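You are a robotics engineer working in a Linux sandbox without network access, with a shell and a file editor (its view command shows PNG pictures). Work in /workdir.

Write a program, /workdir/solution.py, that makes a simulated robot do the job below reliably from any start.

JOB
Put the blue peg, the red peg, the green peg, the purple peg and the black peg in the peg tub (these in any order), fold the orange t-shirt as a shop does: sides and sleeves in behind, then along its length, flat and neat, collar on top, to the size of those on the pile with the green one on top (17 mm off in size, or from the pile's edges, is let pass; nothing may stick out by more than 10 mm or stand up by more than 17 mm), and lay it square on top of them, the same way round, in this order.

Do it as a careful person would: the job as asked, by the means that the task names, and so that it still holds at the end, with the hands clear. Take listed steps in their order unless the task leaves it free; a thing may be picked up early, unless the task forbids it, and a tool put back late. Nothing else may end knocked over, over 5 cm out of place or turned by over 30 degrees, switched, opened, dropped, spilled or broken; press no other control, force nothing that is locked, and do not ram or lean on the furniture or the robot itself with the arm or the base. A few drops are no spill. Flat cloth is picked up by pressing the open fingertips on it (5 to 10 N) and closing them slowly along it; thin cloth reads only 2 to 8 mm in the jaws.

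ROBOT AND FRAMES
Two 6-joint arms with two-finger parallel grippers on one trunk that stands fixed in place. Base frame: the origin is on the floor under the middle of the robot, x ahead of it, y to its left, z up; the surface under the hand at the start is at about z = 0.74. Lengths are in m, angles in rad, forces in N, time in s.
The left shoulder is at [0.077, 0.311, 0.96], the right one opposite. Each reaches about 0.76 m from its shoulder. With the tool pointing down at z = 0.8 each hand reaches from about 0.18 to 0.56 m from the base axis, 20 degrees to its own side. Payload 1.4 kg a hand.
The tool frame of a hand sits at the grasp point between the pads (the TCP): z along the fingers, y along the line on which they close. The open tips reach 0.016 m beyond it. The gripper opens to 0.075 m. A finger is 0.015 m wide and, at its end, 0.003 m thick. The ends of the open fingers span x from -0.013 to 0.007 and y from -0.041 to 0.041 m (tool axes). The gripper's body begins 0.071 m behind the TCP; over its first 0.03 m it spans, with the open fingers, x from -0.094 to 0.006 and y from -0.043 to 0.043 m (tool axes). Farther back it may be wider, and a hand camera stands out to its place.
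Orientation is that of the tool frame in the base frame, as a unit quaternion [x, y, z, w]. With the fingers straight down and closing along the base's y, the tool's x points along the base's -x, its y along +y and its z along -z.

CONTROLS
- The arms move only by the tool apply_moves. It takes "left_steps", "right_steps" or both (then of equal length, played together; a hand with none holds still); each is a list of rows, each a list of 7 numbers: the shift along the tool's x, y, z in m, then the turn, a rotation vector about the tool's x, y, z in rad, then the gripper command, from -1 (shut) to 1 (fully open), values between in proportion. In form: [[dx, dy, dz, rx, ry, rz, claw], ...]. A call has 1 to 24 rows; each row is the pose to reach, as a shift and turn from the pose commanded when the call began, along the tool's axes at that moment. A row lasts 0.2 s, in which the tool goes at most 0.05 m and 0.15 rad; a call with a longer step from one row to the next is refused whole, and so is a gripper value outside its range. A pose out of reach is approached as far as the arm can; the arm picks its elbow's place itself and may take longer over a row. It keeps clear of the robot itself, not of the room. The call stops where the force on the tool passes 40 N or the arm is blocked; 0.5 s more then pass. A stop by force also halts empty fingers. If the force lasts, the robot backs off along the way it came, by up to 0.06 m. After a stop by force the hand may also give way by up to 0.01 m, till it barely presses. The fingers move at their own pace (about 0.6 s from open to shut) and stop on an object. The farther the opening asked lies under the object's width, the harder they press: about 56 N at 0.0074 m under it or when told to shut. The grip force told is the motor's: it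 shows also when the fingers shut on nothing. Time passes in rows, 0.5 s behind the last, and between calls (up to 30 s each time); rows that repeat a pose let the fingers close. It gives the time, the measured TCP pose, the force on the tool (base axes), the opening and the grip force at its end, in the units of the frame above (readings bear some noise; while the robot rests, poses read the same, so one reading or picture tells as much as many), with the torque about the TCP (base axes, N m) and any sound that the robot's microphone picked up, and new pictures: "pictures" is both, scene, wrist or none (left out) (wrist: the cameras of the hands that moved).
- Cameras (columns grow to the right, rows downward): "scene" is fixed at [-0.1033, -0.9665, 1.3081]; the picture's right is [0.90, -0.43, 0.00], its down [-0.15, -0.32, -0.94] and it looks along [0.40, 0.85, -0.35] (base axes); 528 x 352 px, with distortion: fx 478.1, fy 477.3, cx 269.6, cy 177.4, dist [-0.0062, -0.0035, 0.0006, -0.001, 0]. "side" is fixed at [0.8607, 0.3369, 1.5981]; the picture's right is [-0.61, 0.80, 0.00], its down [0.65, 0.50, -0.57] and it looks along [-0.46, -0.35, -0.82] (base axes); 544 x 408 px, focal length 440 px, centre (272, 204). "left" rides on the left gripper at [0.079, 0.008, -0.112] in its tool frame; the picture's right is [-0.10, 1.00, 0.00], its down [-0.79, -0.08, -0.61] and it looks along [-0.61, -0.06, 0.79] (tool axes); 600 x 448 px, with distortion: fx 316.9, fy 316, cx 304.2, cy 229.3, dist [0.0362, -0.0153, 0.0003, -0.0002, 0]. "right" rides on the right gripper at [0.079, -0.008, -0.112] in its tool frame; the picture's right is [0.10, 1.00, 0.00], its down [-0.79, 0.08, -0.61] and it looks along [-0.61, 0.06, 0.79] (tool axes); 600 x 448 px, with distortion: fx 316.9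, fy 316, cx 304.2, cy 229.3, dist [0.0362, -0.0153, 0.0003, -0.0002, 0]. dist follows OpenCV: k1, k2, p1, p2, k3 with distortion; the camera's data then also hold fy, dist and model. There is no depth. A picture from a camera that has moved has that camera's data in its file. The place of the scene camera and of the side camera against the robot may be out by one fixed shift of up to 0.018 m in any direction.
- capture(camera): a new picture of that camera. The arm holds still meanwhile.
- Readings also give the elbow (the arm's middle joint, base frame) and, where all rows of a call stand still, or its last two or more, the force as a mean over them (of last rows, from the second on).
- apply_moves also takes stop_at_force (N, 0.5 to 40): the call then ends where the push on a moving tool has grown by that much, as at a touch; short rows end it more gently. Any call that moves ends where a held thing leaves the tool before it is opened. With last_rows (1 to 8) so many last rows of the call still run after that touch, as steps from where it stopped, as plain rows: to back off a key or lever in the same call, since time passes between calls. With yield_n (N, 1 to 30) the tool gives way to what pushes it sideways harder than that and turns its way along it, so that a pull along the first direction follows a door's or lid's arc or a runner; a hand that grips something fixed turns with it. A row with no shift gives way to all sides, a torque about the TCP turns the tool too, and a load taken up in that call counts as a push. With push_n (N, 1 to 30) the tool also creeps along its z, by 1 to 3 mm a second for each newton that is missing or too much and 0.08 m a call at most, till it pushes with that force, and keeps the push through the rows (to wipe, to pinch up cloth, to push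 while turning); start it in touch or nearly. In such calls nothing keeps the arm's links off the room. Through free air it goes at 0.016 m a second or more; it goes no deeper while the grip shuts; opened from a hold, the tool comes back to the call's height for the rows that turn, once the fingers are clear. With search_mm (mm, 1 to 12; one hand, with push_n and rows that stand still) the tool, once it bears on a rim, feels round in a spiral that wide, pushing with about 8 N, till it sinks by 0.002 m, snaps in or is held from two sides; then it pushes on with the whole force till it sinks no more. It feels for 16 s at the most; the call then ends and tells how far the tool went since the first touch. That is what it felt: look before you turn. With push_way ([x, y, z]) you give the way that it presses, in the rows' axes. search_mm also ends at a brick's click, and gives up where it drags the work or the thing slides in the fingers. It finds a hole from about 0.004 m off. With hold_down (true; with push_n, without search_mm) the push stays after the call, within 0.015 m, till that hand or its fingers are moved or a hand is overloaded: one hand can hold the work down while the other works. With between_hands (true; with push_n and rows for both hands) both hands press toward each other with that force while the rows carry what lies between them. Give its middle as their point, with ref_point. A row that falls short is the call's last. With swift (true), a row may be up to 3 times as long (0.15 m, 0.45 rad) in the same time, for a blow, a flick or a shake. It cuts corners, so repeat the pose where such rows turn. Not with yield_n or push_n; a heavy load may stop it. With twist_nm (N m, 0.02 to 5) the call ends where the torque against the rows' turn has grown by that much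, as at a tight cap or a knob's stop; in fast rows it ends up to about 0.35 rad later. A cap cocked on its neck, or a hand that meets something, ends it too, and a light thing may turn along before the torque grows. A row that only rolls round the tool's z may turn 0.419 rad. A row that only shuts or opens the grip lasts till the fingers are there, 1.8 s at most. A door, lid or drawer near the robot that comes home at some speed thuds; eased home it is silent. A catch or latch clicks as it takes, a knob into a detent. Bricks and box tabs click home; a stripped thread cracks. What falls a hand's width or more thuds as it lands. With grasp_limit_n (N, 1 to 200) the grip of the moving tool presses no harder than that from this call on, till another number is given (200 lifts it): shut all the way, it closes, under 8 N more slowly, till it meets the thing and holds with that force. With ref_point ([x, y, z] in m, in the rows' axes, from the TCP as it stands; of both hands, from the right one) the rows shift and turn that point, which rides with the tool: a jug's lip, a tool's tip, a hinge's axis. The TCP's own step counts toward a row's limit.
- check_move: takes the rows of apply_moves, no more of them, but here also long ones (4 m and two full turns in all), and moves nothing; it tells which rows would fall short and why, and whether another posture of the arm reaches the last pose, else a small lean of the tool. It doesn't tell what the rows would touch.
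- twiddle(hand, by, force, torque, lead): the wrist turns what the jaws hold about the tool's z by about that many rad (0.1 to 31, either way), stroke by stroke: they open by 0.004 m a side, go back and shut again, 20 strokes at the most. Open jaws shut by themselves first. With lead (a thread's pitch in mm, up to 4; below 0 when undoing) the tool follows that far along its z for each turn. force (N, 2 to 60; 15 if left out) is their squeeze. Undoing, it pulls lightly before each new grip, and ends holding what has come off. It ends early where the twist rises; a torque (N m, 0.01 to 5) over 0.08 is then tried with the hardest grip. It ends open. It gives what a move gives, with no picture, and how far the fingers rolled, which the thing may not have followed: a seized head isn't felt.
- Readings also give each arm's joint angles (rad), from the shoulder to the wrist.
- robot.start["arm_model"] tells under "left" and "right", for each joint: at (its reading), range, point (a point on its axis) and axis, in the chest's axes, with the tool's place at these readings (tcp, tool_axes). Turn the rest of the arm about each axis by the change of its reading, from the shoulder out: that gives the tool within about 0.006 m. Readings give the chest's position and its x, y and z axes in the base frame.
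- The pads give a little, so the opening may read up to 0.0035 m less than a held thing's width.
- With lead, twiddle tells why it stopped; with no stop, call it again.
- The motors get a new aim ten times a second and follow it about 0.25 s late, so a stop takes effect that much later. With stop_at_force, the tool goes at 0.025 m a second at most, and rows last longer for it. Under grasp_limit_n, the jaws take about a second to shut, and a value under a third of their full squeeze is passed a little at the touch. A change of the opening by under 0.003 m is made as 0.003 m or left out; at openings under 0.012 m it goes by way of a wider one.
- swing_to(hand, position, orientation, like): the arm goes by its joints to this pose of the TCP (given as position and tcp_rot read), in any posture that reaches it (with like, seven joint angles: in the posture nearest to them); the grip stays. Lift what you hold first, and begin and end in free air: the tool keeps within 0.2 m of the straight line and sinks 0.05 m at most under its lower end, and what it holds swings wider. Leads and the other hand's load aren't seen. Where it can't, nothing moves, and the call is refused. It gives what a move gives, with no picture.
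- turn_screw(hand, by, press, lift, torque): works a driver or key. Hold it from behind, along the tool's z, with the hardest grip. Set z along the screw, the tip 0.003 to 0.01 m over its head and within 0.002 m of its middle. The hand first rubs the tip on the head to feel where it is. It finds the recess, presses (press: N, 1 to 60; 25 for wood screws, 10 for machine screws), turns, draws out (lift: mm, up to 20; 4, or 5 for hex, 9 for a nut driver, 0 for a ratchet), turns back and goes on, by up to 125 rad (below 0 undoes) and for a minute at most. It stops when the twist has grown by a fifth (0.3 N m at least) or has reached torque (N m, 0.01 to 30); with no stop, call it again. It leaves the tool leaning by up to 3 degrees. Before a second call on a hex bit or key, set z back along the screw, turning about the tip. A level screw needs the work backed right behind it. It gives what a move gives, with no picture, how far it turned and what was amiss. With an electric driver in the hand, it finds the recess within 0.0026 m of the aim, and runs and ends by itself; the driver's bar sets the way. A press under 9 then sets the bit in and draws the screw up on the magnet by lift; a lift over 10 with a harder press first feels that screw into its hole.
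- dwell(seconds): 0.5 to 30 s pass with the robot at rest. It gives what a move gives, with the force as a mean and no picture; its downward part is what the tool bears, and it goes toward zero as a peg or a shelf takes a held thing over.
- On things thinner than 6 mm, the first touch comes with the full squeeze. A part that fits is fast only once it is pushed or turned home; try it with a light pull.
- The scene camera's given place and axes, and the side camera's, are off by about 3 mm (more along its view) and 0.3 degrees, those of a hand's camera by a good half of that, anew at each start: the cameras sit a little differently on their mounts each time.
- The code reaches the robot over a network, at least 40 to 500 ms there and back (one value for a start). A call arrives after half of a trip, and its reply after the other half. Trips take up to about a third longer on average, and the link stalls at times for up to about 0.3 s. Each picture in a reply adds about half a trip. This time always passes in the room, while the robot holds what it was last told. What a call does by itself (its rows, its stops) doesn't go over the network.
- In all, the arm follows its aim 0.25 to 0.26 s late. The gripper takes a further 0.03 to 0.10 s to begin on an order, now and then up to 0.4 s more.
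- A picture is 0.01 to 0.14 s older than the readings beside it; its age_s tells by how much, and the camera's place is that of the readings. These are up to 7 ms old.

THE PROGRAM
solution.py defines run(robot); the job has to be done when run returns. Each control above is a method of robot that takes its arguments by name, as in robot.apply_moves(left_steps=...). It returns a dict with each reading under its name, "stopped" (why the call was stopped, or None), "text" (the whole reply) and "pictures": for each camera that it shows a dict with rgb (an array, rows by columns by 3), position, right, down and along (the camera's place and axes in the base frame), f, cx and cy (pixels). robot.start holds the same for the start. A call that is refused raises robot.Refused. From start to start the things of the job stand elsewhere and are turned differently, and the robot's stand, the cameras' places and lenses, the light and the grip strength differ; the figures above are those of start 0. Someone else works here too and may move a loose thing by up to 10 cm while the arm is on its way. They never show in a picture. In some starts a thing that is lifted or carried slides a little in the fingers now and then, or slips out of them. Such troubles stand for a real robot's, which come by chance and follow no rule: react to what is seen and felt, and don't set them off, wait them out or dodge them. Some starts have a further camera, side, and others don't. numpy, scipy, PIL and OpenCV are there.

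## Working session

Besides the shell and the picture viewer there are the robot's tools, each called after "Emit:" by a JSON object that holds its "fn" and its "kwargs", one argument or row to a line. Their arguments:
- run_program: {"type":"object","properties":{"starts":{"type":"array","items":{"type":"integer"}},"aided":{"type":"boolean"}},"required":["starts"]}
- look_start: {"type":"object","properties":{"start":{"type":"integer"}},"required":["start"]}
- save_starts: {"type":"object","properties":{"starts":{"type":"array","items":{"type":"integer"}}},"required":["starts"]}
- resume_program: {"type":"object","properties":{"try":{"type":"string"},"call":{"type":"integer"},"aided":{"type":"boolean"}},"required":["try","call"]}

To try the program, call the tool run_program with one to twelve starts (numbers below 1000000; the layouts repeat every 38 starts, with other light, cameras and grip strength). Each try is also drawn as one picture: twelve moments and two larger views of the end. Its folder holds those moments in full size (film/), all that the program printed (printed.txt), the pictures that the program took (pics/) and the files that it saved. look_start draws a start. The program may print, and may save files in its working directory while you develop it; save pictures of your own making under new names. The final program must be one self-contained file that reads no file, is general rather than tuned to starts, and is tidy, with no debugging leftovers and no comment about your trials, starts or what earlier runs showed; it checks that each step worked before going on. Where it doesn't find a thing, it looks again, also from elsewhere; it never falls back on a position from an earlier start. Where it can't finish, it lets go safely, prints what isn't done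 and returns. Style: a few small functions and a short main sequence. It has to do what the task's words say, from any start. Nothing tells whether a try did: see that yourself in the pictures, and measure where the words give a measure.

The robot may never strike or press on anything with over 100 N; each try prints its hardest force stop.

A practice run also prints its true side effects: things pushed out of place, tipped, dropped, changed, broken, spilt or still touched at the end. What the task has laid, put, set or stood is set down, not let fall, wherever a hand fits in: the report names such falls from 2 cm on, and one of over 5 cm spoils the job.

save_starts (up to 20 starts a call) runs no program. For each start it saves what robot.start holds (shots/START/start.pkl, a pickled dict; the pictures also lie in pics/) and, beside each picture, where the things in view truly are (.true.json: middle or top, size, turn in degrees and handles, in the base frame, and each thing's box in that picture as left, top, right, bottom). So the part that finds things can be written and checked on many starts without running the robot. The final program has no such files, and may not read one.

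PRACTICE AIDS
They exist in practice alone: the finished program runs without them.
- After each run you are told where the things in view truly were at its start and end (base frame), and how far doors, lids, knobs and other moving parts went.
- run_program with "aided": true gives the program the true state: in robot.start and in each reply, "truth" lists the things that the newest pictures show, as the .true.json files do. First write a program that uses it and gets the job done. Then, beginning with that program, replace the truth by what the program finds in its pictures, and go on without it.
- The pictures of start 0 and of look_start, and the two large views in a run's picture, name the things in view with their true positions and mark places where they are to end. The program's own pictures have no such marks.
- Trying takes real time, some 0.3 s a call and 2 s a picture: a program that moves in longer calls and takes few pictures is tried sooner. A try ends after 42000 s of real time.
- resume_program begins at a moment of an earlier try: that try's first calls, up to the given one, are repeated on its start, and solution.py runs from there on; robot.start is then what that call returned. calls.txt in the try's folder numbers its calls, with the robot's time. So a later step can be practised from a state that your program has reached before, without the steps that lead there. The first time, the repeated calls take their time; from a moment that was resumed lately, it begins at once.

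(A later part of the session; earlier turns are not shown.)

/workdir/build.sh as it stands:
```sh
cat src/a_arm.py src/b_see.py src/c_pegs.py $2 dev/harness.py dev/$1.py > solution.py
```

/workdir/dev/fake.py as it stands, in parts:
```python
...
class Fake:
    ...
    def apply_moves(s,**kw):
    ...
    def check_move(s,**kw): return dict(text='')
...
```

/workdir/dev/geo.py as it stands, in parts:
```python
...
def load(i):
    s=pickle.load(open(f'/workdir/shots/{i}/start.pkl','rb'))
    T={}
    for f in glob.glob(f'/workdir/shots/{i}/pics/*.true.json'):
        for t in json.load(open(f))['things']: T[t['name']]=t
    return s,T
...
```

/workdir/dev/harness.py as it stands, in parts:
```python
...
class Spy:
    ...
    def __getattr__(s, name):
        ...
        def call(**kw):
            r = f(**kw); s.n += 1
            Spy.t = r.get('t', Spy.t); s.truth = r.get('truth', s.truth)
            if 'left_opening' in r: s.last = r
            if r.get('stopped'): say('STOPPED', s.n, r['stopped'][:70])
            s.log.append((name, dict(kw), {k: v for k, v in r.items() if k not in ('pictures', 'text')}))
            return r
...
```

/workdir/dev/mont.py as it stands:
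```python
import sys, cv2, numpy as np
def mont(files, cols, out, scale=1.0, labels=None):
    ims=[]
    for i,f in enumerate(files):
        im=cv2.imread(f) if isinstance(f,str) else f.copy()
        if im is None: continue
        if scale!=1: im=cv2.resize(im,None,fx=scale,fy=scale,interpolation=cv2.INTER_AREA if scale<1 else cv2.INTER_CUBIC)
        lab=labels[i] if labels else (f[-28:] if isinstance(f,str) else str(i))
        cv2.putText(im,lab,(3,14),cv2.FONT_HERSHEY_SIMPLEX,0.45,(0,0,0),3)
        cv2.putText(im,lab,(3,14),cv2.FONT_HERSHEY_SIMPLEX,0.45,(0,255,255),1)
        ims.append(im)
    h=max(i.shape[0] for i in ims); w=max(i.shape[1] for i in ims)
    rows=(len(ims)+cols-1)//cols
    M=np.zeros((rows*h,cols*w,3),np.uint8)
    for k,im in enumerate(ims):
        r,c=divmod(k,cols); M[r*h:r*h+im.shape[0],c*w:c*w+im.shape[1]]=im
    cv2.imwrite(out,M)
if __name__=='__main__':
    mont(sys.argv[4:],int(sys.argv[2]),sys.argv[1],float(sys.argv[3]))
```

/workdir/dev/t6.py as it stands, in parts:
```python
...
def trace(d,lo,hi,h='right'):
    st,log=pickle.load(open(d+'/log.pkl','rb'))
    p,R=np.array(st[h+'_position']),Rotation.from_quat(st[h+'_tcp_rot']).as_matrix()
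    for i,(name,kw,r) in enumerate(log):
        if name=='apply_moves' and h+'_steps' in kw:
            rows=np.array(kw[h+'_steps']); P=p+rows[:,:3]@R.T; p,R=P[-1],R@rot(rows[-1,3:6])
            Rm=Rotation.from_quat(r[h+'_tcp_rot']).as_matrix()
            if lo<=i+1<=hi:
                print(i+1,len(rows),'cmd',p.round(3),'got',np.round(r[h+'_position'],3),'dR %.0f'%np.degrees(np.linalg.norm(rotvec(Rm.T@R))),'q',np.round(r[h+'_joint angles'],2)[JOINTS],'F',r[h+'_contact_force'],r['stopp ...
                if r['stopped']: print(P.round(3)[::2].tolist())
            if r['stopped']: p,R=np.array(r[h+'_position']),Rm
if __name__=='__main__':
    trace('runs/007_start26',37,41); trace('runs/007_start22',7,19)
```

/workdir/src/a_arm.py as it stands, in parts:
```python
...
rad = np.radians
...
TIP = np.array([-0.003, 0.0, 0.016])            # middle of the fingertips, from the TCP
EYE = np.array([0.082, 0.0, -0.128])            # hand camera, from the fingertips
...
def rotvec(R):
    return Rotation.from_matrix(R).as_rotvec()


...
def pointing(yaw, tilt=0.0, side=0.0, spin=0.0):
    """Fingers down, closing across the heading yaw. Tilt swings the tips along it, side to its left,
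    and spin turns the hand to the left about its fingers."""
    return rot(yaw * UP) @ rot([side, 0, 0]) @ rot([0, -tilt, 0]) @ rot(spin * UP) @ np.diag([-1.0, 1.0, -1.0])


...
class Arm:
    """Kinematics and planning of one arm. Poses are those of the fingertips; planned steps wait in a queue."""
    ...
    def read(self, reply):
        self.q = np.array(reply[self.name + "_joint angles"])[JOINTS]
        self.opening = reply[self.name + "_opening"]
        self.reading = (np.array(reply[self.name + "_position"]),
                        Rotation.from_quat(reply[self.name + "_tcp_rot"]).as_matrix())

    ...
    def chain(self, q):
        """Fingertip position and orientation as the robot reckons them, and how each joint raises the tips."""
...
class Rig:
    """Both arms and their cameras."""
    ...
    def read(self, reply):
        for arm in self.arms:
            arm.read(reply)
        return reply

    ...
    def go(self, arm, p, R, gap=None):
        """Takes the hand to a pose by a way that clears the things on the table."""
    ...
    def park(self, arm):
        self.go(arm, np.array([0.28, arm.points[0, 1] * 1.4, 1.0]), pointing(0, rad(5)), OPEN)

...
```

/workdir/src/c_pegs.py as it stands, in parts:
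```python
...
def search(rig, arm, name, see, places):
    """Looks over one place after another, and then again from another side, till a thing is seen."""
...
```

Emit:
{"fn": "run_program", "kwargs": {
  "starts": [0,11,15,17,21,27,33,35,28,30,1,23],
  "aided": true
}}

```text
start 0: the program ran to its end; ended at 348 s after 175 calls; force stops 1, the hardest at 40 N; side effects: none; picture: runs/008_start0/film.png
truly, at the start (base frame, m): blue peg middle [0.342, 0.19, 0.748], turned 8.0 degrees; peg tub top [0.652, 0.103, 0.744], turned 171.0 degrees; red peg middle [0.425, -0.021, 0.748], turned 23.0 degrees; green peg middle [0.295, -0.01, 0.748], turned 1.0 degrees; purple peg middle [0.521, 0.152, 0.748], turned -44.0 degrees; black peg middle [0.412, 0.082, 0.748], turned 53.0 degrees; orange t-shirt middle [0.566, -0.274, 0.742], its own corners (two of the hem, then the upper outer ends) [[0.336, -0.442, 0.742], [0.333, -0.109, 0.742], [0.679, -0.021, 0.743], [0.682, -0.526, 0.743]], the middle of its top edge [0.769, -0.273, 0.742], 100% lying open
truly, at the end (base frame, m): blue peg middle [0.657, 0.087, 0.768], turned -18.0 degrees; peg tub top [0.651, 0.103, 0.744], turned 171.0 degrees; red peg middle [0.425, -0.021, 0.748], turned 23.0 degrees; green peg middle [0.295, -0.01, 0.748], turned 1.0 degrees; purple peg middle [0.64, 0.085, 0.752], turned -19.0 degrees; black peg middle [0.651, 0.122, 0.752], turned -9.0 degrees; orange t-shirt middle [0.566, -0.274, 0.742], its own corners (two of the hem, then the upper outer ends) [[0.336, -0.442, 0.742], [0.333, -0.109, 0.742], [0.679, -0.021, 0.743], [0.682, -0.526, 0.743]], the middle of its top edge [0.769, -0.273, 0.742], 100% lying open; peg tub middle [0.651, 0.103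, 0.77], turned -99.0 degrees
n experiment
    clear_pegs(rig)
    ~~~~~~~~~~^^^^^
  File "solution.py", line 710, in clear_pegs
    raise Failed(f"not in the tub: {', '.join(left)}")
<run_path>.Failed: not in the tub: red, green

start 11: the program ran to its end; ended at 256 s after 125 calls; force stops 0; side effects: red peg was let fall 2 cm into its place; black peg was let fall 3 cm into its place; picture: runs/008_start11/film.png
truly, at the start (base frame, m): blue peg middle [0.394, 0.111, 0.748], turned 40.0 degrees; peg tub top [0.7, 0.05, 0.744], turned 163.0 degrees; red peg middle [0.457, -0.078, 0.748], turned 23.0 degrees; green peg middle [0.351, -0.037, 0.748], turned -4.0 degrees; purple peg middle [0.534, 0.159, 0.748], turned -113.0 degrees; black peg middle [0.395, 0.03, 0.748], turned -24.0 degrees; orange t-shirt middle [0.582, -0.337, 0.742], its own corners (two of the hem, then the upper outer ends) [[0.339, -0.486, 0.742], [0.363, -0.154, 0.742], [0.715, -0.093, 0.743], [0.678, -0.597, 0.743]], the middle of its top edge [0.784, -0.351, 0.742], 100% lying open; peg tub middle [0.7, 0.05, 0.77], turned -107.0 degrees
truly, at the end (base frame, m): blue peg middle [0.681, 0.004, 0.755], turned -24.0 degrees; peg tub top [0.695, 0.049, 0.744], turned 161.0 degrees; red peg middle [0.714, 0.042, 0.77], turned -11.0 degrees; green peg middle [0.706, 0.058, 0.762], turned -12.0 degrees; purple peg middle [0.71, 0.028, 0.752], turned 159.0 degrees; black peg middle [0.722, 0.07, 0.752], turned -14.0 degrees; orange t-shirt middle [0.582, -0.337, 0.742], its own corners (two of the hem, then the upper outer ends) [[0.339, -0.486, 0.742], [0.363, -0.154, 0.742], [0.715, -0.093, 0.743], [0.678, -0.597, 0.743]], the middle of its top edge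 [0.784, -0.351, 0.742], 100% lying open; peg tub middle [0.695, 0.049, 0.77], turned -109.0 degrees

start 15: the program ran to its end; ended at 245 s after 124 calls; force stops 0; side effects: blue peg was let fall 3 cm into its place; red peg was let fall 2 cm into its place; picture: runs/008_start15/film.png
truly, at the start (base frame, m): blue peg middle [0.216, 0.368, 0.748], turned -170.0 degrees; peg tub top [0.537, 0.226, 0.744], turned 148.0 degrees; red peg middle [0.205, 0.262, 0.748], turned 12.0 degrees; green peg middle [0.219, 0.155, 0.748], turned -8.0 degrees; purple peg middle [0.32, 0.298, 0.748], turned -3.0 degrees; black peg middle [0.319, 0.094, 0.748], turned 22.0 degrees; orange t-shirt middle [0.427, -0.107, 0.742], its own corners (two of the hem, then the upper outer ends) [[0.189, -0.265, 0.742], [0.202, 0.068, 0.742], [0.551, 0.14, 0.743], [0.532, -0.364, 0.743]], the middle of its top edge [0.63, -0.115, 0.742], 100% lying open; peg tub middle [0.537, 0.226, 0.77], turned -122.0 degrees
truly, at the end (base frame, m): blue peg middle [0.53, 0.253, 0.771], turned 171.0 degrees; peg tub top [0.537, 0.226, 0.744], turned 148.0 degrees; red peg middle [0.54, 0.205, 0.752], turned -10.0 degrees; green peg middle [0.549, 0.251, 0.752], turned -10.0 degrees; purple peg middle [0.547, 0.222, 0.755], turned -8.0 degrees; black peg middle [0.533, 0.183, 0.752], turned -12.0 degrees; orange t-shirt middle [0.427, -0.107, 0.742], its own corners (two of the hem, then the upper outer ends) [[0.189, -0.265, 0.742], [0.202, 0.068, 0.742], [0.551, 0.14, 0.743], [0.532, -0.364, 0.743]], the middle of its top edge [0.63, -0.115, 0.742], 100% lying open; peg tub middle [0.537, 0.226, 0.77], turned -122.0 degrees; folded green t-shirt middle [0.36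, -0.58, 0.771], turned -88.0 degrees; folded cream t-shirt middle [0.358, -0.577, 0.75], turned -91.0 degrees

start 17: the program ran to its end; ended at 259 s after 119 calls; force stops 0; side effects: purple peg was let fall 2 cm into its place; picture: runs/008_start17/film.png
truly, at the start (base frame, m): blue peg middle [0.398, 0.118, 0.748], turned 21.0 degrees; peg tub top [0.694, 0.048, 0.744], turned -158.0 degrees; red peg middle [0.351, 0.048, 0.748], turned -147.0 degrees; green peg middle [0.392, -0.031, 0.748], turned 15.0 degrees; purple peg middle [0.552, 0.112, 0.748], turned 70.0 degrees; black peg middle [0.469, 0.04, 0.748], turned 13.0 degrees; orange t-shirt middle [0.539, -0.335, 0.742], its own corners (two of the hem, then the upper outer ends) [[0.32, -0.517, 0.742], [0.296, -0.185, 0.742], [0.636, -0.075, 0.743], [0.671, -0.578, 0.743]], the middle of its top edge [0.741, -0.32, 0.742], 100% lying open; peg tub middle [0.694, 0.048, 0.77], turned -68.0 degrees
truly, at the end (base frame, m): blue peg middle [0.682, 0.066, 0.752], turned 19.0 degrees; peg tub top [0.687, 0.049, 0.744], turned -161.0 degrees; red peg middle [0.681, 0.06, 0.768], turned -174.0 degrees; green peg middle [0.697, 0.021, 0.768], turned -12.0 degrees; purple peg middle [0.692, 0.022, 0.752], turned -177.0 degrees; black peg middle [0.69, 0.043, 0.784], turned -21.0 degrees; orange t-shirt middle [0.539, -0.335, 0.742], its own corners (two of the hem, then the upper outer ends) [[0.32, -0.517, 0.742], [0.296, -0.185, 0.742], [0.636, -0.075, 0.743], [0.671, -0.578, 0.743]], the middle of its top edge [0.741, -0.32, 0.742], 100% lying open; peg tub middle [0.687, 0.049, 0.77], turned -71.0 degrees; folded green t-shirt middle [0.498, -0.701, 0.771], turned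 -104.0 degrees; folded cream t-shirt middle [0.496, -0.699, 0.75], turned -107.0 degrees

start 21: the program ran to its end; ended at 245 s after 147 calls; force stops 0; side effects: none; picture: runs/008_start21/film.png
truly, at the start (base frame, m): blue peg middle [0.304, 0.343, 0.748], turned 172.0 degrees; peg tub top [0.618, 0.227, 0.744], turned -148.0 degrees; red peg middle [0.288, 0.292, 0.748], turned -7.0 degrees; green peg middle [0.267, 0.082, 0.748], turned -31.0 degrees; purple peg middle [0.478, 0.309, 0.748], turned 72.0 degrees; black peg middle [0.405, 0.093, 0.748], turned -4.0 degrees; orange t-shirt middle [0.436, -0.123, 0.742], its own corners (two of the hem, then the upper outer ends) [[0.211, -0.298, 0.742], [0.198, 0.034, 0.742], [0.541, 0.134, 0.743], [0.561, -0.371, 0.743]], the middle of its top edge [0.639, -0.115, 0.742], 100% lying open; peg tub middle [0.618, 0.227, 0.77], turned -58.0 degrees
truly, at the end (base frame, m): blue peg middle [0.304, 0.343, 0.748], turned 172.0 degrees; red peg middle [0.288, 0.292, 0.748], turned -7.0 degrees; green peg middle [0.267, 0.082, 0.748], turned -31.0 degrees; purple peg middle [0.478, 0.309, 0.748], turned 72.0 degrees; black peg middle [0.659, 0.211, 0.752], turned 41.0 degrees; orange t-shirt middle [0.436, -0.123, 0.742], its own corners (two of the hem, then the upper outer ends) [[0.211, -0.298, 0.742], [0.198, 0.034, 0.742], [0.541, 0.134, 0.743], [0.561, -0.371, 0.743]], the middle of its top edge [0.639, -0.115, 0.742], 100% lying open; folded green t-shirt middle [0.414, -0.571, 0.771], turned -100.0 degrees; folded cream t-shirt middle [0.412, -0.572, 0.75], turned -102.0 degrees; peg tub middle [0.637, 0.216, 0.77], turned -58.0 degrees
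   clear_pegs(rig)
    ~~~~~~~~~~^^^^^
  File "solution.py", line 710, in clear_pegs
    raise Failed(f"not in the tub: {', '.join(left)}")
<run_path>.Failed: not in the tub: blue, red, green, purple

start 27: the program ran to its end; ended at 215 s after 123 calls; force stops 0; side effects: none; picture: runs/008_start27/film.png
truly, at the start (base frame, m): blue peg middle [0.205, 0.288, 0.748], turned 33.0 degrees; peg tub top [0.512, 0.18, 0.744], turned 172.0 degrees; red peg middle [0.245, 0.086, 0.748], turned -14.0 degrees; green peg middle [0.207, 0.153, 0.748], turned -22.0 degrees; purple peg middle [0.345, 0.286, 0.748], turned -13.0 degrees; black peg middle [0.342, 0.183, 0.748], turned -9.0 degrees; orange t-shirt middle [0.413, -0.2, 0.742], its own corners (two of the hem, then the upper outer ends) [[0.183, -0.369, 0.742], [0.18, -0.036, 0.742], [0.525, 0.053, 0.743], [0.53, -0.451, 0.743]], the middle of its top edge [0.616, -0.198, 0.742], 100% lying open; peg tub middle [0.512, 0.18, 0.77], turned -98.0 degrees
truly, at the end (base frame, m): blue peg middle [0.523, 0.176, 0.774], turned -4.0 degrees; peg tub top [0.512, 0.18, 0.744], turned 172.0 degrees; red peg middle [0.533, 0.201, 0.752], turned -14.0 degrees; green peg middle [0.506, 0.164, 0.755], turned -9.0 degrees; purple peg middle [0.513, 0.186, 0.755], turned -16.0 degrees; black peg middle [0.516, 0.144, 0.752], turned -11.0 degrees; orange t-shirt middle [0.413, -0.2, 0.742], its own corners (two of the hem, then the upper outer ends) [[0.183, -0.369, 0.742], [0.18, -0.036, 0.742], [0.525, 0.053, 0.743], [0.53, -0.451, 0.743]], the middle of its top edge [0.616, -0.198, 0.742], 100% lying open; peg tub middle [0.512, 0.18, 0.77], turned -98.0 degrees; folded green t-shirt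 middle [0.406, -0.569, 0.771], turned -88.0 degrees; folded cream t-shirt middle [0.405, -0.565, 0.75], turned -90.0 degrees

start 33: the program ran to its end; ended at 345 s after 165 calls; force stops 2, the hardest at 44 N; side effects: none; picture: runs/008_start33/film.png
truly, at the start (base frame, m): blue peg middle [0.327, 0.157, 0.748], turned 5.0 degrees; peg tub top [0.551, 0.042, 0.744], turned 176.0 degrees; red peg middle [0.312, 0.065, 0.748], turned 22.0 degrees; green peg middle [0.373, -0.122, 0.748], turned -174.0 degrees; purple peg middle [0.432, 0.161, 0.748], turned 110.0 degrees; black peg middle [0.416, -0.027, 0.748], turned -168.0 degrees; orange t-shirt middle [0.561, -0.329, 0.742], its own corners (two of the hem, then the upper outer ends) [[0.327, -0.493, 0.742], [0.332, -0.16, 0.742], [0.679, -0.078, 0.743], [0.673, -0.583, 0.743]], the middle of its top edge [0.764, -0.332, 0.742], 100% lying open; peg tub middle [0.551, 0.042, 0.77], turned -94.0 degrees
truly, at the end (base frame, m): blue peg middle [0.327, 0.157, 0.748], turned 5.0 degrees; peg tub top [0.573, -0.012, 0.744], turned 166.0 degrees; red peg middle [0.584, 0.089, 0.748], turned 5.0 degrees; green peg middle [0.583, -0.004, 0.768], turned 146.0 degrees; purple peg middle [0.568, -0.028, 0.755], turned 158.0 degrees; black peg middle [0.594, -0.002, 0.752], turned 167.0 degrees; orange t-shirt middle [0.561, -0.329, 0.742], its own corners (two of the hem, then the upper outer ends) [[0.327, -0.493, 0.742], [0.332, -0.16, 0.742], [0.679, -0.078, 0.743], [0.673, -0.583, 0.743]], the middle of its top edge [0.764, -0.332, 0.742], 100% lying open; peg tub middle [0.573, -0.012, 0.77], turned -104.0 degrees; folded green t-shirt middle [0.422, -0.757, 0.771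], turned -104.0 degrees; folded cream t-shirt middle [0.42, -0.755, 0.75], turned -107.0 degrees
 782, in experiment
    clear_pegs(rig)
    ~~~~~~~~~~^^^^^
  File "solution.py", line 710, in clear_pegs
    raise Failed(f"not in the tub: {', '.join(left)}")
<run_path>.Failed: not in the tub: red

start 35: the program ran to its end; ended at 228 s after 121 calls; force stops 1, the hardest at 46 N; side effects: none; picture: runs/008_start35/film.png
truly, at the start (base frame, m): blue peg middle [0.387, 0.305, 0.748], turned 121.0 degrees; peg tub top [0.703, 0.163, 0.744], turned -173.0 degrees; red peg middle [0.348, 0.204, 0.748], turned -6.0 degrees; green peg middle [0.507, 0.069, 0.748], turned -42.0 degrees; purple peg middle [0.558, 0.29, 0.748], turned 0.0 degrees; black peg middle [0.535, 0.156, 0.748], turned -28.0 degrees; orange t-shirt middle [0.555, -0.199, 0.742], its own corners (two of the hem, then the upper outer ends) [[0.319, -0.36, 0.742], [0.328, -0.027, 0.742], [0.677, 0.05, 0.743], [0.663, -0.455, 0.743]], the middle of its top edge [0.758, -0.205, 0.742], 100% lying open
truly, at the end (base frame, m): blue peg middle [0.69, 0.17, 0.771], turned -170.0 degrees; peg tub top [0.699, 0.164, 0.744], turned -174.0 degrees; red peg middle [0.722, 0.137, 0.771], turned 0.0 degrees; green peg middle [0.683, 0.188, 0.752], turned 10.0 degrees; purple peg middle [0.698, 0.168, 0.752], turned 6.0 degrees; black peg middle [0.711, 0.137, 0.752], turned -5.0 degrees; orange t-shirt middle [0.555, -0.199, 0.742], its own corners (two of the hem, then the upper outer ends) [[0.319, -0.36, 0.742], [0.328, -0.027, 0.742], [0.677, 0.05, 0.743], [0.663, -0.455, 0.743]], the middle of its top edge [0.758, -0.205, 0.742], 100% lying open; peg tub middle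 [0.699, 0.164, 0.77], turned -84.0 degrees; folded green t-shirt middle [0.521, -0.592, 0.771], turned -92.0 degrees; folded cream t-shirt middle [0.519, -0.591, 0.75], turned -94.0 degrees

start 28: the program ran to its end; ended at 279 s after 205 calls; force stops 1, the hardest at 40 N; side effects: none; picture: runs/008_start28/film.png
truly, at the start (base frame, m): blue peg middle [0.313, 0.163, 0.748], turned 19.0 degrees; red peg middle [0.338, -0.082, 0.748], turned -29.0 degrees; green peg middle [0.278, 0.016, 0.748], turned 32.0 degrees; purple peg middle [0.495, 0.095, 0.748], turned 1.0 degrees; black peg middle [0.385, 0.065, 0.748], turned -16.0 degrees; orange t-shirt middle [0.521, -0.334, 0.742], its own corners (two of the hem, then the upper outer ends) [[0.293, -0.506, 0.742], [0.286, -0.173, 0.742], [0.63, -0.079, 0.743], [0.641, -0.584, 0.743]], the middle of its top edge [0.724, -0.33, 0.742], 100% lying open; peg tub middle [0.636, 0.053, 0.77], turned -90.0 degrees
truly, at the end (base frame, m): blue peg middle [0.313, 0.163, 0.748], turned 19.0 degrees; peg tub top [0.631, 0.054, 0.744], turned 180.0 degrees; red peg middle [0.62, 0.04, 0.768], turned -25.0 degrees; green peg middle [0.278, 0.016, 0.748], turned 32.0 degrees; purple peg middle [0.625, 0.034, 0.752], turned -6.0 degrees; black peg middle [0.635, 0.072, 0.752], turned 0.0 degrees; orange t-shirt middle [0.521, -0.334, 0.742], its own corners (two of the hem, then the upper outer ends) [[0.293, -0.506, 0.742], [0.286, -0.173, 0.742], [0.63, -0.079, 0.743], [0.641, -0.584, 0.743]], the middle of its top edge [0.724, -0.33, 0.742], 100% lying open; peg tub middle [0.631, 0.054, 0.77], turned -90.0 degrees; folded green t-shirt middle [0.378, -0.775, 0.771], turned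 -115.0 degrees; folded cream t-shirt middle [0.376, -0.767, 0.75], turned -118.0 degrees
 experiment
    clear_pegs(rig)
    ~~~~~~~~~~^^^^^
  File "solution.py", line 710, in clear_pegs
    raise Failed(f"not in the tub: {', '.join(left)}")
<run_path>.Failed: not in the tub: blue, green

start 30: the program ran to its end; ended at 245 s after 130 calls; force stops 1, the hardest at 40 N; side effects: none; picture: runs/008_start30/film.png
truly, at the start (base frame, m): blue peg middle [0.363, 0.174, 0.748], turned -8.0 degrees; red peg middle [0.475, -0.004, 0.748], turned -17.0 degrees; green peg middle [0.373, -0.003, 0.748], turned 7.0 degrees; purple peg middle [0.514, 0.198, 0.748], turned 117.0 degrees; black peg middle [0.458, 0.112, 0.748], turned -20.0 degrees; orange t-shirt middle [0.574, -0.262, 0.742], its own corners (two of the hem, then the upper outer ends) [[0.337, -0.421, 0.742], [0.348, -0.088, 0.742], [0.697, -0.014, 0.743], [0.68, -0.518, 0.743]], the middle of its top edge [0.777, -0.269, 0.742], 100% lying open; peg tub middle [0.611, 0.067, 0.77], turned -89.0 degrees
truly, at the end (base frame, m): blue peg middle [0.615, 0.083, 0.768], turned -23.0 degrees; peg tub top [0.612, 0.066, 0.744], turned -179.0 degrees; red peg middle [0.601, 0.065, 0.771], turned -24.0 degrees; green peg middle [0.617, 0.032, 0.768], turned -13.0 degrees; purple peg middle [0.617, 0.086, 0.752], turned -179.0 degrees; black peg middle [0.612, 0.042, 0.752], turned -11.0 degrees; orange t-shirt middle [0.574, -0.262, 0.742], its own corners (two of the hem, then the upper outer ends) [[0.337, -0.421, 0.742], [0.348, -0.088, 0.742], [0.697, -0.014, 0.743], [0.68, -0.518, 0.743]], the middle of its top edge [0.777, -0.269, 0.742], 100% lying open; peg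 tub middle [0.612, 0.066, 0.77], turned -89.0 degrees

start 1: the program ran to its end; ended at 360 s after 190 calls; force stops 0; side effects: none; picture: runs/008_start1/film.png
truly, at the start (base frame, m): blue peg middle [0.327, 0.371, 0.748], turned -19.0 degrees; peg tub top [0.584, 0.292, 0.744], turned 150.0 degrees; red peg middle [0.283, 0.116, 0.748], turned -11.0 degrees; green peg middle [0.274, 0.259, 0.748], turned -143.0 degrees; purple peg middle [0.438, 0.16, 0.748], turned -3.0 degrees; black peg middle [0.399, 0.219, 0.748], turned 12.0 degrees; orange t-shirt middle [0.469, -0.149, 0.742], its own corners (two of the hem, then the upper outer ends) [[0.241, -0.32, 0.742], [0.234, 0.013, 0.742], [0.579, 0.106, 0.743], [0.589, -0.399, 0.743]], the middle of its top edge [0.672, -0.145, 0.742], 100% lying open; peg tub middle [0.584, 0.292, 0.77], turned -120.0 degrees
truly, at the end (base frame, m): blue peg middle [0.327, 0.371, 0.748], turned -19.0 degrees; peg tub top [0.584, 0.292, 0.744], turned 150.0 degrees; red peg middle [0.287, 0.097, 0.748], turned -14.0 degrees; green peg middle [0.274, 0.259, 0.748], turned -143.0 degrees; purple peg middle [0.585, 0.307, 0.752], turned -4.0 degrees; black peg middle [0.596, 0.273, 0.752], turned -1.0 degrees; orange t-shirt middle [0.469, -0.149, 0.742], its own corners (two of the hem, then the upper outer ends) [[0.241, -0.32, 0.742], [0.234, 0.013, 0.742], [0.579, 0.106, 0.743], [0.589, -0.399, 0.743]], the middle of its top edge [0.672, -0.145, 0.742], 100% lying open; folded green t-shirt middle [0.418, -0.587, 0.771], turned -118.0 degrees; folded cream t-shirt middle [0.416, -0.578, 0.75], turned -121.0 degrees; peg tub middle [0.584, 0.292, 0.77], turned -120.0 degrees
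riment
    clear_pegs(rig)
    ~~~~~~~~~~^^^^^
  File "solution.py", line 710, in clear_pegs
    raise Failed(f"not in the tub: {', '.join(left)}")
<run_path>.Failed: not in the tub: blue, red, green

start 23: the program ran to its end; ended at 224 s after 123 calls; force stops 1, the hardest at 40 N; side effects: none; picture: runs/008_start23/film.png
truly, at the start (base frame, m): blue peg middle [0.401, 0.206, 0.748], turned 32.0 degrees; peg tub top [0.68, 0.114, 0.744], turned 167.0 degrees; red peg middle [0.379, 0.115, 0.748], turned 4.0 degrees; green peg middle [0.389, 0.02, 0.748], turned -8.0 degrees; purple peg middle [0.544, 0.153, 0.748], turned -19.0 degrees; black peg middle [0.485, 0.004, 0.748], turned 19.0 degrees; orange t-shirt middle [0.539, -0.273, 0.742], its own corners (two of the hem, then the upper outer ends) [[0.319, -0.454, 0.742], [0.297, -0.122, 0.742], [0.637, -0.014, 0.743], [0.67, -0.517, 0.743]], the middle of its top edge [0.741, -0.26, 0.742], 100% lying open
truly, at the end (base frame, m): blue peg middle [0.699, 0.127, 0.752], turned -7.0 degrees; peg tub top [0.679, 0.114, 0.744], turned 167.0 degrees; red peg middle [0.681, 0.092, 0.768], turned -19.0 degrees; green peg middle [0.68, 0.126, 0.768], turned -19.0 degrees; purple peg middle [0.68, 0.093, 0.752], turned -18.0 degrees; black peg middle [0.681, 0.108, 0.784], turned -17.0 degrees; orange t-shirt middle [0.539, -0.273, 0.742], its own corners (two of the hem, then the upper outer ends) [[0.319, -0.454, 0.742], [0.297, -0.122, 0.742], [0.637, -0.014, 0.743], [0.67, -0.517, 0.743]], the middle of its top edge [0.741, -0.26, 0.742], 100% lying open; peg tub middle [0.679, 0.114, 0.77], turned -103.0 degrees
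```

```bash
cd /workdir/runs; head -10 008_start0/dev.txt | cut -c13-420; for s in 0 21 1 28 33; do echo == $s; grep -v '^ ' 008_start$s/dev.txt | grep -E 'None|STOP|found left' | grep -v pile | cut -c13-130 | awk '{k=$2 $NF} k!=p{print} {p=k}' | head -7; done; for s in 35 30 23; do grep -B1 -A1 STOP 008_start$s/dev.txt | cut -c13-150; done
```

```text
 0 0 0.745 0.3 mine 0.26 0.17 left hand would fall short: row 15, 16, 17, 18, 19, 20, 21, 22, 23, 24 (row 15: the arm would meet the robot's body; short by 0.009 m and 0.0 rad; no clear posture reaches the last pose from here)
 0 0 0.745 0.1 mine 0.26 0.11 left hand would fall short: row 18, 19, 20, 21, 22, 23, 24 (row 18: the arm would meet the robot's body; short by 0.004 m and 0.0 rad; no clear posture reaches the last pose from here)
 0 -15 0.745 0.1 mine 0.22 0.11 left hand would fall short: row 20, 21, 22, 23, 24 (row 20: the arm would meet the robot's body; short by 0.011 m and 0.0 rad; no clear posture reaches the last pose from here)
 -90 0 0.745 0.0 mine 0.22 0.11 left hand would fall short: row 1, 2, 3, 4, 5, 6, 7, 8, 9, 10, 11, 12, 13, 14, 15, 16, 17, 18, 19, 20, 21, 22, 23, 24 (row 1: the arm would meet the other arm; short by 0.01 m and 0.105 rad; no clear posture reaches the last pose from here)
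 -90 20 0.745 0.0 mine 0.22 0.11 left hand would fall short: row 13, 14, 15, 16, 17, 18, 19, 20, 21, 22, 23, 24 (row 13: the arm would meet the robot's body; short by 0.008 m and 0.0 rad; no clear posture reaches the last pose from here)
 -60 0 0.8 0.0 mine 0.21 0.11 left hand would fall short: row 1, 2, 3, 4, 5, 6, 7, 8, 9, 10, 11, 12, 13, 14, 15, 16, 17, 18, 19, 20, 21, 22, 23, 24 (row 1: the arm would meet the other arm; short by 0.01 m and 0.087 rad; no clear posture reaches the last pose from here)
 -90 0 0.86 0.0 mine 0.22 0.11 left hand would fall short: row 1, 2, 3, 4, 5, 6, 7, 8, 9, 10, 11, 12, 13, 14, 15, 16, 17, 18, 19, 20, 21, 22, 23, 24 (row 1: the arm would meet the other arm; short by 0.035 m and 0.524 rad; no clear posture reaches the last pose from here)
 0 0 0.93 0.1 mine 0.25 0.11 every row is in reach
 -90 0 1.0 0.0 mine 0.11 0.11 left hand would fall short: row 1, 2, 3, 4, 5, 6, 7, 8, 9, 10, 11, 12, 13, 14, 15, 16, 17, 18, 19 (row 1: the arm would meet the other arm; short by 0.072 m and 0.628 rad; another posture of the arm reaches the last pose)
 -150 0 0.745 0.0 mine 0.25 0.11 left hand would fall short: row 4, 5, 6, 7, 8, 9, 10, 11, 12, 13, 14, 15, 16, 17, 18, 19, 20, 21, 22, 23, 24 (row 4: the arm would meet the other arm; short by 0.01 m and 0.0 rad; no clear posture reaches the last pose from here)
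== 0
 #37 found left [ 0.3359 -0.2806  0.0055] err 0.3394 offs [ 0.025   0.0426  0.3646  0.5816 -0.5807 -0.008 ] [-0.0017 -
 STOPPED 57 stopped in row 3 (left hand): the force on the tool passed its limit a
 #117 green [ 0.2995 -0.0091 -0.0217] None
== 21
 #24 found left [ 0.2016 -0.1338  0.0356] err 0.414 offs [ 0.0077  0.3765 -0.1971 -1.6968  0.3667 -2.6561] [ 0.0001 -0
 #123 green [0.267  0.0794 2.5776] None
== 1
 #25 found left [ 0.237  -0.1596  0.0262] err 0.6234 offs [ 0.0021  0.8878 -0.8007 -4.1547  0.9213  0.4588] [-0.0007 -
== 28
 #25 found left [ 0.2814 -0.3432  0.0128] err 0.416 offs [ 0.0103  0.8263 -0.0293 -1.9469 -2.1438  0.6093] [-0.001  -0
 STOPPED 59 stopped in row 3 (left hand): the force on the tool passed its limit a
 #74 tub [0.6293 0.0475 3.1026] None err [8.6 2.7 8. ] tilt 19 Fz -0.9 open 0.0207 grip 59.0
 #113 green [0.2729 0.0197 0.5367] None
 #125 blue [0.3127 0.1662 0.3231] None
== 33
 #26 found left [ 0.328  -0.328  -0.0234] err 0.4377 offs [-0.0015  0.6652 -0.1126 -4.6736 -0.3578 -0.9951] [ 0.     -
 STOPPED 37 stopped in row 8 (left hand): the arm was blocked; the commanded pose 
 #59 purple [0.4326 0.1606 1.8976] None
 #61 red [0.3121 0.0643 0.3713] None
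 #63 green [ 0.3676 -0.1248  0.0867] None
 #93 purple [0.4355 0.1626 1.8889] None
 #95 green [ 0.3685 -0.1222  0.0829] None
 #69 red [0.3521 0.2034 3.0022] [0.346  0.2015 3.0279]
 STOPPED 72 stopped in row 3 (left hand): the force on the tool passed its limit a
 #72 grip err [0. 0. 0.] tilt 40 Fz 5.1 open 0.046 grip 0.1
 #84 blue [0.3677 0.169  2.9688] [0.3625 0.1715 2.9958]
 STOPPED 87 stopped in row 3 (left hand): the force on the tool passed its limit a
 #87 grip err [0. 0. 0.] tilt 30 Fz 4.8 open 0.0458 grip 0.1
 #70 red [0.3827 0.1126 3.2284] [0.3784 0.1123 0.0805]
 STOPPED 74 stopped in row 3 (left hand): the force on the tool passed its limit a
 #74 grip err [0. 0. 0.] tilt 40 Fz 4.8 open 0.0459 grip 0.1
```

```bash
cd /workdir && cat > /tmp/t.py <<'E'
exec(open('/workdir/src/a_arm.py').read()+open('/workdir/src/b_see.py').read()); exec(open('/workdir/dev/ld.py').read())
for s,n in ((35,72),(30,87),(23,74),(0,57),(28,59)):
    st,log=pickle.load(open(f'runs/008_start{s}/log.pkl','rb')); a=Arm(st,'left',{})
    for i in (n-2,n-1):
        a.read(log[i][2]); p,R,_=a.chain(a.q); print(s,i+1,p.round(4),'tilt %.0f side %.0f'%(np.degrees(np.arccos(-R[2,2])),np.degrees(np.arcsin(R[2,1]))),'cam',(p+R@EYE).round(3),'q',a.q.round(2),log[i][2]['left_contact_force'])
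E
python3 /tmp/t.py; grep -v '^ ' runs/008_start1/dev.txt | sed -n '12,24p' | cut -c13-150;  grep -v '^ ' runs/008_start21/dev.txt | sed -n '7,16p' | cut -c13-150; python3 dev/mont.py /tmp/m.png 4 0.6 $(ls runs/008_start1/pics/*left.png | tail -2) $(ls runs/008_start21/pics/*left.png | tail -2) $(ls runs/008_start28/pics/*left.png | tail -2) runs/008_start33/pics/0{38,60}_left.png
```

```text
35 71 [0.3478 0.1988 0.769 ] tilt 41 side -2 cam [0.202 0.211 0.812] q [ 0.42  0.18  2.78 -0.5   1.78  0.29] [-1.6, 2.4, 2.3]
35 72 [0.3417 0.2022 0.7471] tilt 40 side -1 cam [0.197 0.214 0.791] q [ 0.42  0.3   2.8  -0.64  1.78  0.29] [-3.4, -0.4, 5.1]
30 86 [0.3637 0.1689 0.7661] tilt 31 side -3 cam [0.228 0.185 0.833] q [ 0.44  0.27  2.51 -0.17  1.71  0.32] [-2.2, 0.8, 2.0]
30 87 [0.3581 0.1714 0.7455] tilt 30 side -2 cam [0.224 0.187 0.814] q [ 0.44  0.35  2.53 -0.25  1.71  0.32] [-1.7, -0.4, 4.8]
23 73 [0.3794 0.1123 0.761 ] tilt 40 side 2 cam [0.235 0.103 0.806] q [ 0.7   0.43  2.37 -0.18  2.05  0.61] [2.6, -1.9, -2.1]
23 74 [0.3769 0.1143 0.7453] tilt 40 side 3 cam [0.232 0.104 0.791] q [ 0.71  0.48  2.37 -0.23  2.06  0.61] [-3.2, 1.9, 4.8]
0 56 [0.5248 0.145  0.7675] tilt 36 side 1 cam [0.425 0.245 0.823] q [ 0.25  0.7   1.8   0.08  1.28 -0.47] [-2.0, -0.2, -0.9]
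0 57 [0.5213 0.1445 0.7481] tilt 35 side 1 cam [0.423 0.245 0.806] q [ 0.25  0.74  1.81  0.04  1.28 -0.47] [-2.5, 1.2, 5.6]
28 58 [0.3865 0.0646 0.7627] tilt 35 side 2 cam [0.252 0.106 0.82 ] q [ 0.7   0.47  2.24 -0.14  1.82  0.31] [-1.1, 2.1, 1.2]
28 59 [0.3851 0.0666 0.743 ] tilt 36 side 2 cam [0.25  0.108 0.799] q [ 0.71  0.53  2.26 -0.23  1.82  0.31] [-3.0, 1.7, 5.1]
 #55 grip err [-5.2  3.  -1.5] tilt 20 Fz 5.5 open 0.0201 grip 53.5
 #58 tub [0.5838 0.2908 2.6181] [0.5825 0.2896 2.616 ] err [4.2 4.  1.8] tilt 12 Fz -1.6 open 0.0201 grip 53.2
 #62 down [0.5829 0.3096 0.749 ] err [-1.4  0.8 -1.1] tilt 20 Fz 2.8 open 0.0201 grip 52.7
 #65 red [0.2818 0.1079 2.9479] [0.2793 0.11   2.9573]
 #69 grip err [ 0.7  0.  22.5] tilt 15 Fz 2.0 open 0.0459 grip 0.1
 #74 red [0.2816 0.1099 2.9716] [0.2814 0.1104 2.9638]
 #79 grip err [-7.8  4.8 22.3] tilt 14 Fz 2.8 open 0.0459 grip 0.0
 #84 red [0.2812 0.1086 2.9341] [0.2799 0.1105 2.9642]
 #89 grip err [ 1.6 -4.3 19.7] tilt 15 Fz 0.9 open 0.0459 grip 0.0
 #94 red [0.2832 0.1086 2.9588] [0.2797 0.1108 2.9639]
 #99 grip err [  7.8 -11.6  19.4] tilt 16 Fz 2.0 open 0.0459 grip 0.0
 #104 red [0.2814 0.1089 2.9529] [0.2815 0.1105 2.9665]
 #109 grip err [ 11.5 -13.8  15.4] tilt 16 Fz 0.8 open 0.0 grip 40.6
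 #39 black [0.4049 0.09   3.0913] [0.4057 0.0928 3.0533]
 #43 grip err [-5.7  3.3 -0.3] tilt 24 Fz 8.8 open 0.02 grip 56.9
 #46 tub [0.6225 0.227  0.5552] [0.6215 0.2212 0.5552] err [3.8 5.9 1.5] tilt 16 Fz -2.7 open 0.0197 grip 56.6
 #50 down [0.6257 0.2004 0.749 ] err [31.1 -5.9 46.2] tilt 33 Fz 8.3 open 0.02 grip 56.5
 #53 green [0.2662 0.0784 2.5867] [0.2647 0.0792 2.5935]
 #58 grip err [-5.4  1.9 25.3] tilt 14 Fz 1.4 open 0.0455 grip 0.1
 #63 green [0.2647 0.081  2.5862] [0.2659 0.0792 2.5986]
 #68 grip err [-2.4 -4.5 26.7] tilt 15 Fz 2.1 open 0.0455 grip 0.1
 #73 green [0.2659 0.0807 2.5899] [0.266  0.0792 2.5998]
 #78 grip err [ 11.1 -22.   29.6] tilt 17 Fz 2.3 open 0.0461 grip 0.1[ WARN:0@0.063] global loadsave.cpp:275 findDecoder imread_('runs/008_start33/pics/038_left.png'): can't open/read file: check file path/integrity
[ WARN:0@0.063] global loadsave.cpp:275 findDecoder imread_('runs/008_start33/pics/060_left.png'): can't open/read file: check file path/integrity
```

View /tmp/m.png

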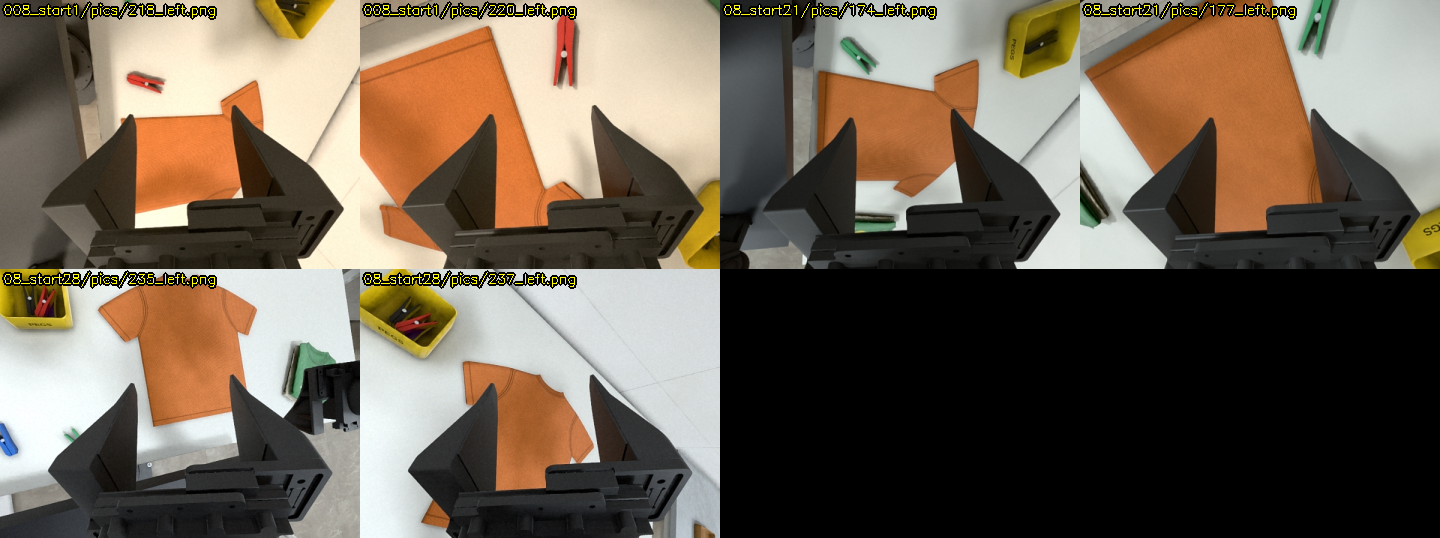

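```bash
cd /workdir && cat > /tmp/t.py <<'E'
exec(open('/workdir/dev/t6.py').read().replace("__main__","x").replace("r['stopped'])","r['stopped'] and r['stopped'][:50],r['t'])"))
trace('runs/008_start1',64,70,'left'); trace('runs/008_start21',45,51,'left');  trace('runs/008_start33',33,42,'left')
E
python3 /tmp/t.py | cut -c1-200; grep -n -i "short\|meet" runs/008_start1/printed.txt runs/008_start1/calls.txt | head -3
```

```text
64 12 cmd [0.322 0.103 0.842] got [0.317 0.112 0.847] dR 1 q [0.52 0.85 1.32 1.4  1.44 0.3 ] F [-4.2, 2.8, -1.1] None 122.2
66 11 cmd [0.27  0.129 0.769] got [0.267 0.131 0.776] dR 2 q [0.67 0.34 2.31 0.37 1.68 0.48] F [0.2, 0.8, 0.2] None 125.5
67 1 cmd [0.29  0.113 0.783] got [0.278 0.123 0.776] dR 3 q [0.68 0.34 2.31 0.31 1.68 0.48] F [1.2, -0.4, -1.9] None 126.4
68 1 cmd [0.278 0.123 0.784] got [0.274 0.126 0.777] dR 1 q [0.68 0.34 2.31 0.34 1.68 0.48] F [0.6, 1.8, -2.5] None 127.4
69 7 cmd [0.267 0.132 0.744] got [0.276 0.125 0.777] dR 2 q [0.67 0.34 2.31 0.33 1.68 0.48] F [0.5, 0.3, 2.0] None 128.3
70 4 cmd [0.276 0.124 0.866] got [0.282 0.12  0.883] dR 2 q [0.67 0.08 2.12 0.74 1.68 0.48] F [0.8, 0.6, -2.4] None 129.8
45 8 cmd [0.526 0.241 0.916] got [0.531 0.246 0.922] dR 3 q [0.11 0.78 0.95 1.16 1.58 0.04] F [-8.4, 1.5, -2.7] None 82.9
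47 6 cmd [0.616 0.201 0.834] got [0.606 0.203 0.825] dR 3 q [0.17 1.08 0.81 0.86 1.57 0.08] F [5.3, -1.3, 0.1] None 84.8
48 1 cmd [0.621 0.2   0.828] got [0.611 0.202 0.825] dR 2 q [0.17 1.09 0.8  0.85 1.57 0.08] F [-6.9, 0.7, -0.9] None 85.6
49 1 cmd [0.616 0.205 0.828] got [0.612 0.204 0.826] dR 1 q [0.17 1.09 0.8  0.85 1.57 0.08] F [-6.4, 1.6, -1.2] None 86.4
50 6 cmd [0.62  0.205 0.753] got [0.647 0.197 0.805] dR 7 q [0.17 1.13 0.83 0.63 1.57 0.08] F [-1.5, 0.0, 8.3] None 88.1
51 11 cmd [0.619 0.205 0.863] got [0.625 0.202 0.87 ] dR 2 q [0.17 1.15 0.52 1.03 1.57 0.08] F [-1.8, 0.1, 0.1] None 91.1
35 15 cmd [0.513 0.192 0.998] got [0.502 0.198 0.999] dR 2 q [-0.01  0.61  1.09  1.34  1.14  1.56] F [-5.2, 0.6, -2.2] None 80.8
37 8 cmd [0.295 0.359 1.008] got [0.348 0.34  1.008] dR 1 q [-0.48  0.17  1.65  1.43  1.18  1.07] F [-3.2, -1.3, -2.1] stopped in row 8 (left hand): the arm was blocked; 84.2
[[0.494, 0.214, 1.002], [0.45, 0.27, 1.009], [0.392, 0.321, 1.012], [0.328, 0.352, 1.011]]
39 24 cmd [0.277 0.051 1.032] got [0.282 0.06  1.031] dR 3 q [ 0.97  0.28  1.31  1.44  1.78 -0.29] F [-2.8, 3.6, -2.2] None 90.6
40 2 cmd [0.257 0.03  1.028] got [0.266 0.034 1.033] dR 3 q [ 1.09  0.28  1.32  1.4   1.83 -0.4 ] F [-0.9, 1.0, 0.8] None 91.9
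42 24 cmd [0.505 0.344 1.009] got [0.505 0.348 1.013] dR 2 q [-0.34  0.66  0.93  1.42  1.16  1.11] F [-3.0, -1.2, -1.0] None 98.4
```

```bash
cd /workdir && cat > dev/x4.py <<'E'

def experiment(robot):
    st,log=pickle.load(open('/workdir/runs/008_start1/log.pkl','rb'))
    kw=log[68][1]
    print(np.round(kw['left_steps'],3)[:3].tolist())
    print(robot.check_move(**kw)['text'][:400])
    print(robot.apply_moves(**kw)['text'][:500])
E
sed -i "s/if k not in ('pictures', 'text')/if k != 'pictures'/" dev/harness.py; sh build.sh x4
```

```text
(no output)
```

Emit:
{"fn": "resume_program", "kwargs": {
  "try": "008_start1",
  "call": 68
}}

```text
start 1: the program ran to its end; ended at 129 s after 2 calls; force stops 0; side effects: none; picture: runs/009_start1/film.png
truly, at the start (base frame, m): blue peg middle [0.327, 0.371, 0.748], turned -19.0 degrees; peg tub top [0.584, 0.292, 0.744], turned 150.0 degrees; red peg middle [0.283, 0.116, 0.748], turned -11.0 degrees; green peg middle [0.274, 0.259, 0.748], turned -143.0 degrees; purple peg middle [0.438, 0.16, 0.748], turned -3.0 degrees; black peg middle [0.399, 0.219, 0.748], turned 12.0 degrees; orange t-shirt middle [0.469, -0.149, 0.742], its own corners (two of the hem, then the upper outer ends) [[0.241, -0.32, 0.742], [0.234, 0.013, 0.742], [0.579, 0.106, 0.743], [0.589, -0.399, 0.743]], the middle of its top edge [0.672, -0.145, 0.742], 100% lying open; peg tub middle [0.584, 0.292, 0.77], turned -120.0 degrees
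truly, at the end (base frame, m): blue peg middle [0.327, 0.371, 0.748], turned -19.0 degrees; peg tub top [0.584, 0.292, 0.744], turned 150.0 degrees; red peg middle [0.283, 0.116, 0.748], turned -11.0 degrees; green peg middle [0.274, 0.259, 0.748], turned -143.0 degrees; purple peg middle [0.585, 0.307, 0.752], turned -4.0 degrees; black peg middle [0.596, 0.273, 0.752], turned -1.0 degrees; orange t-shirt middle [0.469, -0.149, 0.742], its own corners (two of the hem, then the upper outer ends) [[0.241, -0.32, 0.742], [0.234, 0.013, 0.742], [0.579, 0.106, 0.743], [0.589, -0.399, 0.743]], the middle of its top edge [0.672, -0.145, 0.742], 100% lying open; folded green t-shirt middle [0.418, -0.587, 0.771], turned -118.0 degrees; folded cream t-shirt middle [0.416, -0.578, 0.75], turned -121.0 degrees; peg tub middle [0.584, 0.292, 0.77], turned -120.0 degrees
[[0.018, 0.006, 0.026, -0.017, 0.032, 0.004, 0.227], [0.021, 0.006, 0.037, -0.017, 0.032, 0.004, 0.227], [0.021, 0.006, 0.037, -0.017, 0.032, 0.004, 0.227]]
left hand would fall short: row 1, 2, 3, 4, 5, 6, 7 (row 1: the arm would meet the robot's body; short by 0.013 m and 0.017 rad; no clear posture reaches the last pose from here; it does with the tool turned by [-0.14, 0.209, -0.017] rad about the base axes)
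t: 128.5
left_position: [0.276, 0.1251, 0.7771]
left_tcp_rot: [0.093, 0.991, 0.002, 0.098]
left_contact_force: [1.1, 0.5, 1.5]
left_wrist_torque: [0.03, 0.08, -0.09]
left_opening: 0.0459
left_gripper_force: 0.1
left_joint angles: [0.674, 0.342, 0.0, 2.307, 0.332, 1.681, 0.478]
left_elbow: [0.1451, 0.232, 1.209]
left hand out of reach, approached as far as the arm can: row 1 (row 1: the arm would meet the robot's body; short by 0.013 m and 0.017 rad)
right_position: [0.272, -0.4121, 1.0181]
right
```

```bash
cd /workdir && cat > dev/x4.py <<'E'

import re
def experiment(robot):
    rig=Rig(robot); arm=rig.left; rig.park(rig.right); rig.go(arm,np.array([0.36,0.12,0.9]),pointing(0))
    out=[]
    for yaw,tilt,y in ((0,0,0.1),(0,15,0.1),(0,30,0.1),(0,45,0.1),(0,-20,0.1),(-45,0,0.1),(-45,25,0.05),(-90,0,0.05),(-90,25,0.0),(-90,-22,0.05),(0,0,0.3),(0,-20,0.3),(-135,0,0.05)):
        R=pointing(rad(yaw),rad(tilt)); p0,R0=arm.command; res=[]
        for z in (0.745,0.77,0.8,0.83,0.86,0.9,0.94):
            xs=np.linspace(0.37,0.14,24)
            rows=[[*(R0.T@(np.array([x,y,z])-R@TIP-p0)).tolist(),*rotvec(R0.T@R).tolist(),1.0] for x in xs]
            t=robot.check_move(left_steps=rows)['text']; m=re.search(r'\(row (\d+): ([^;]*)',t)
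            res.append('%.2f%s'%(xs[int(m.group(1))-1],'' if 'body' in m.group(2) else '*') if m else ' -  ')
            out.append((yaw,tilt,y,z,xs[int(m.group(1))-1] if m else None,m and m.group(2)))
        print(yaw,tilt,y,*res)
    pickle.dump(out,open('probe.pkl','wb'))
E
sh build.sh x4
```

```text
(no output)
```

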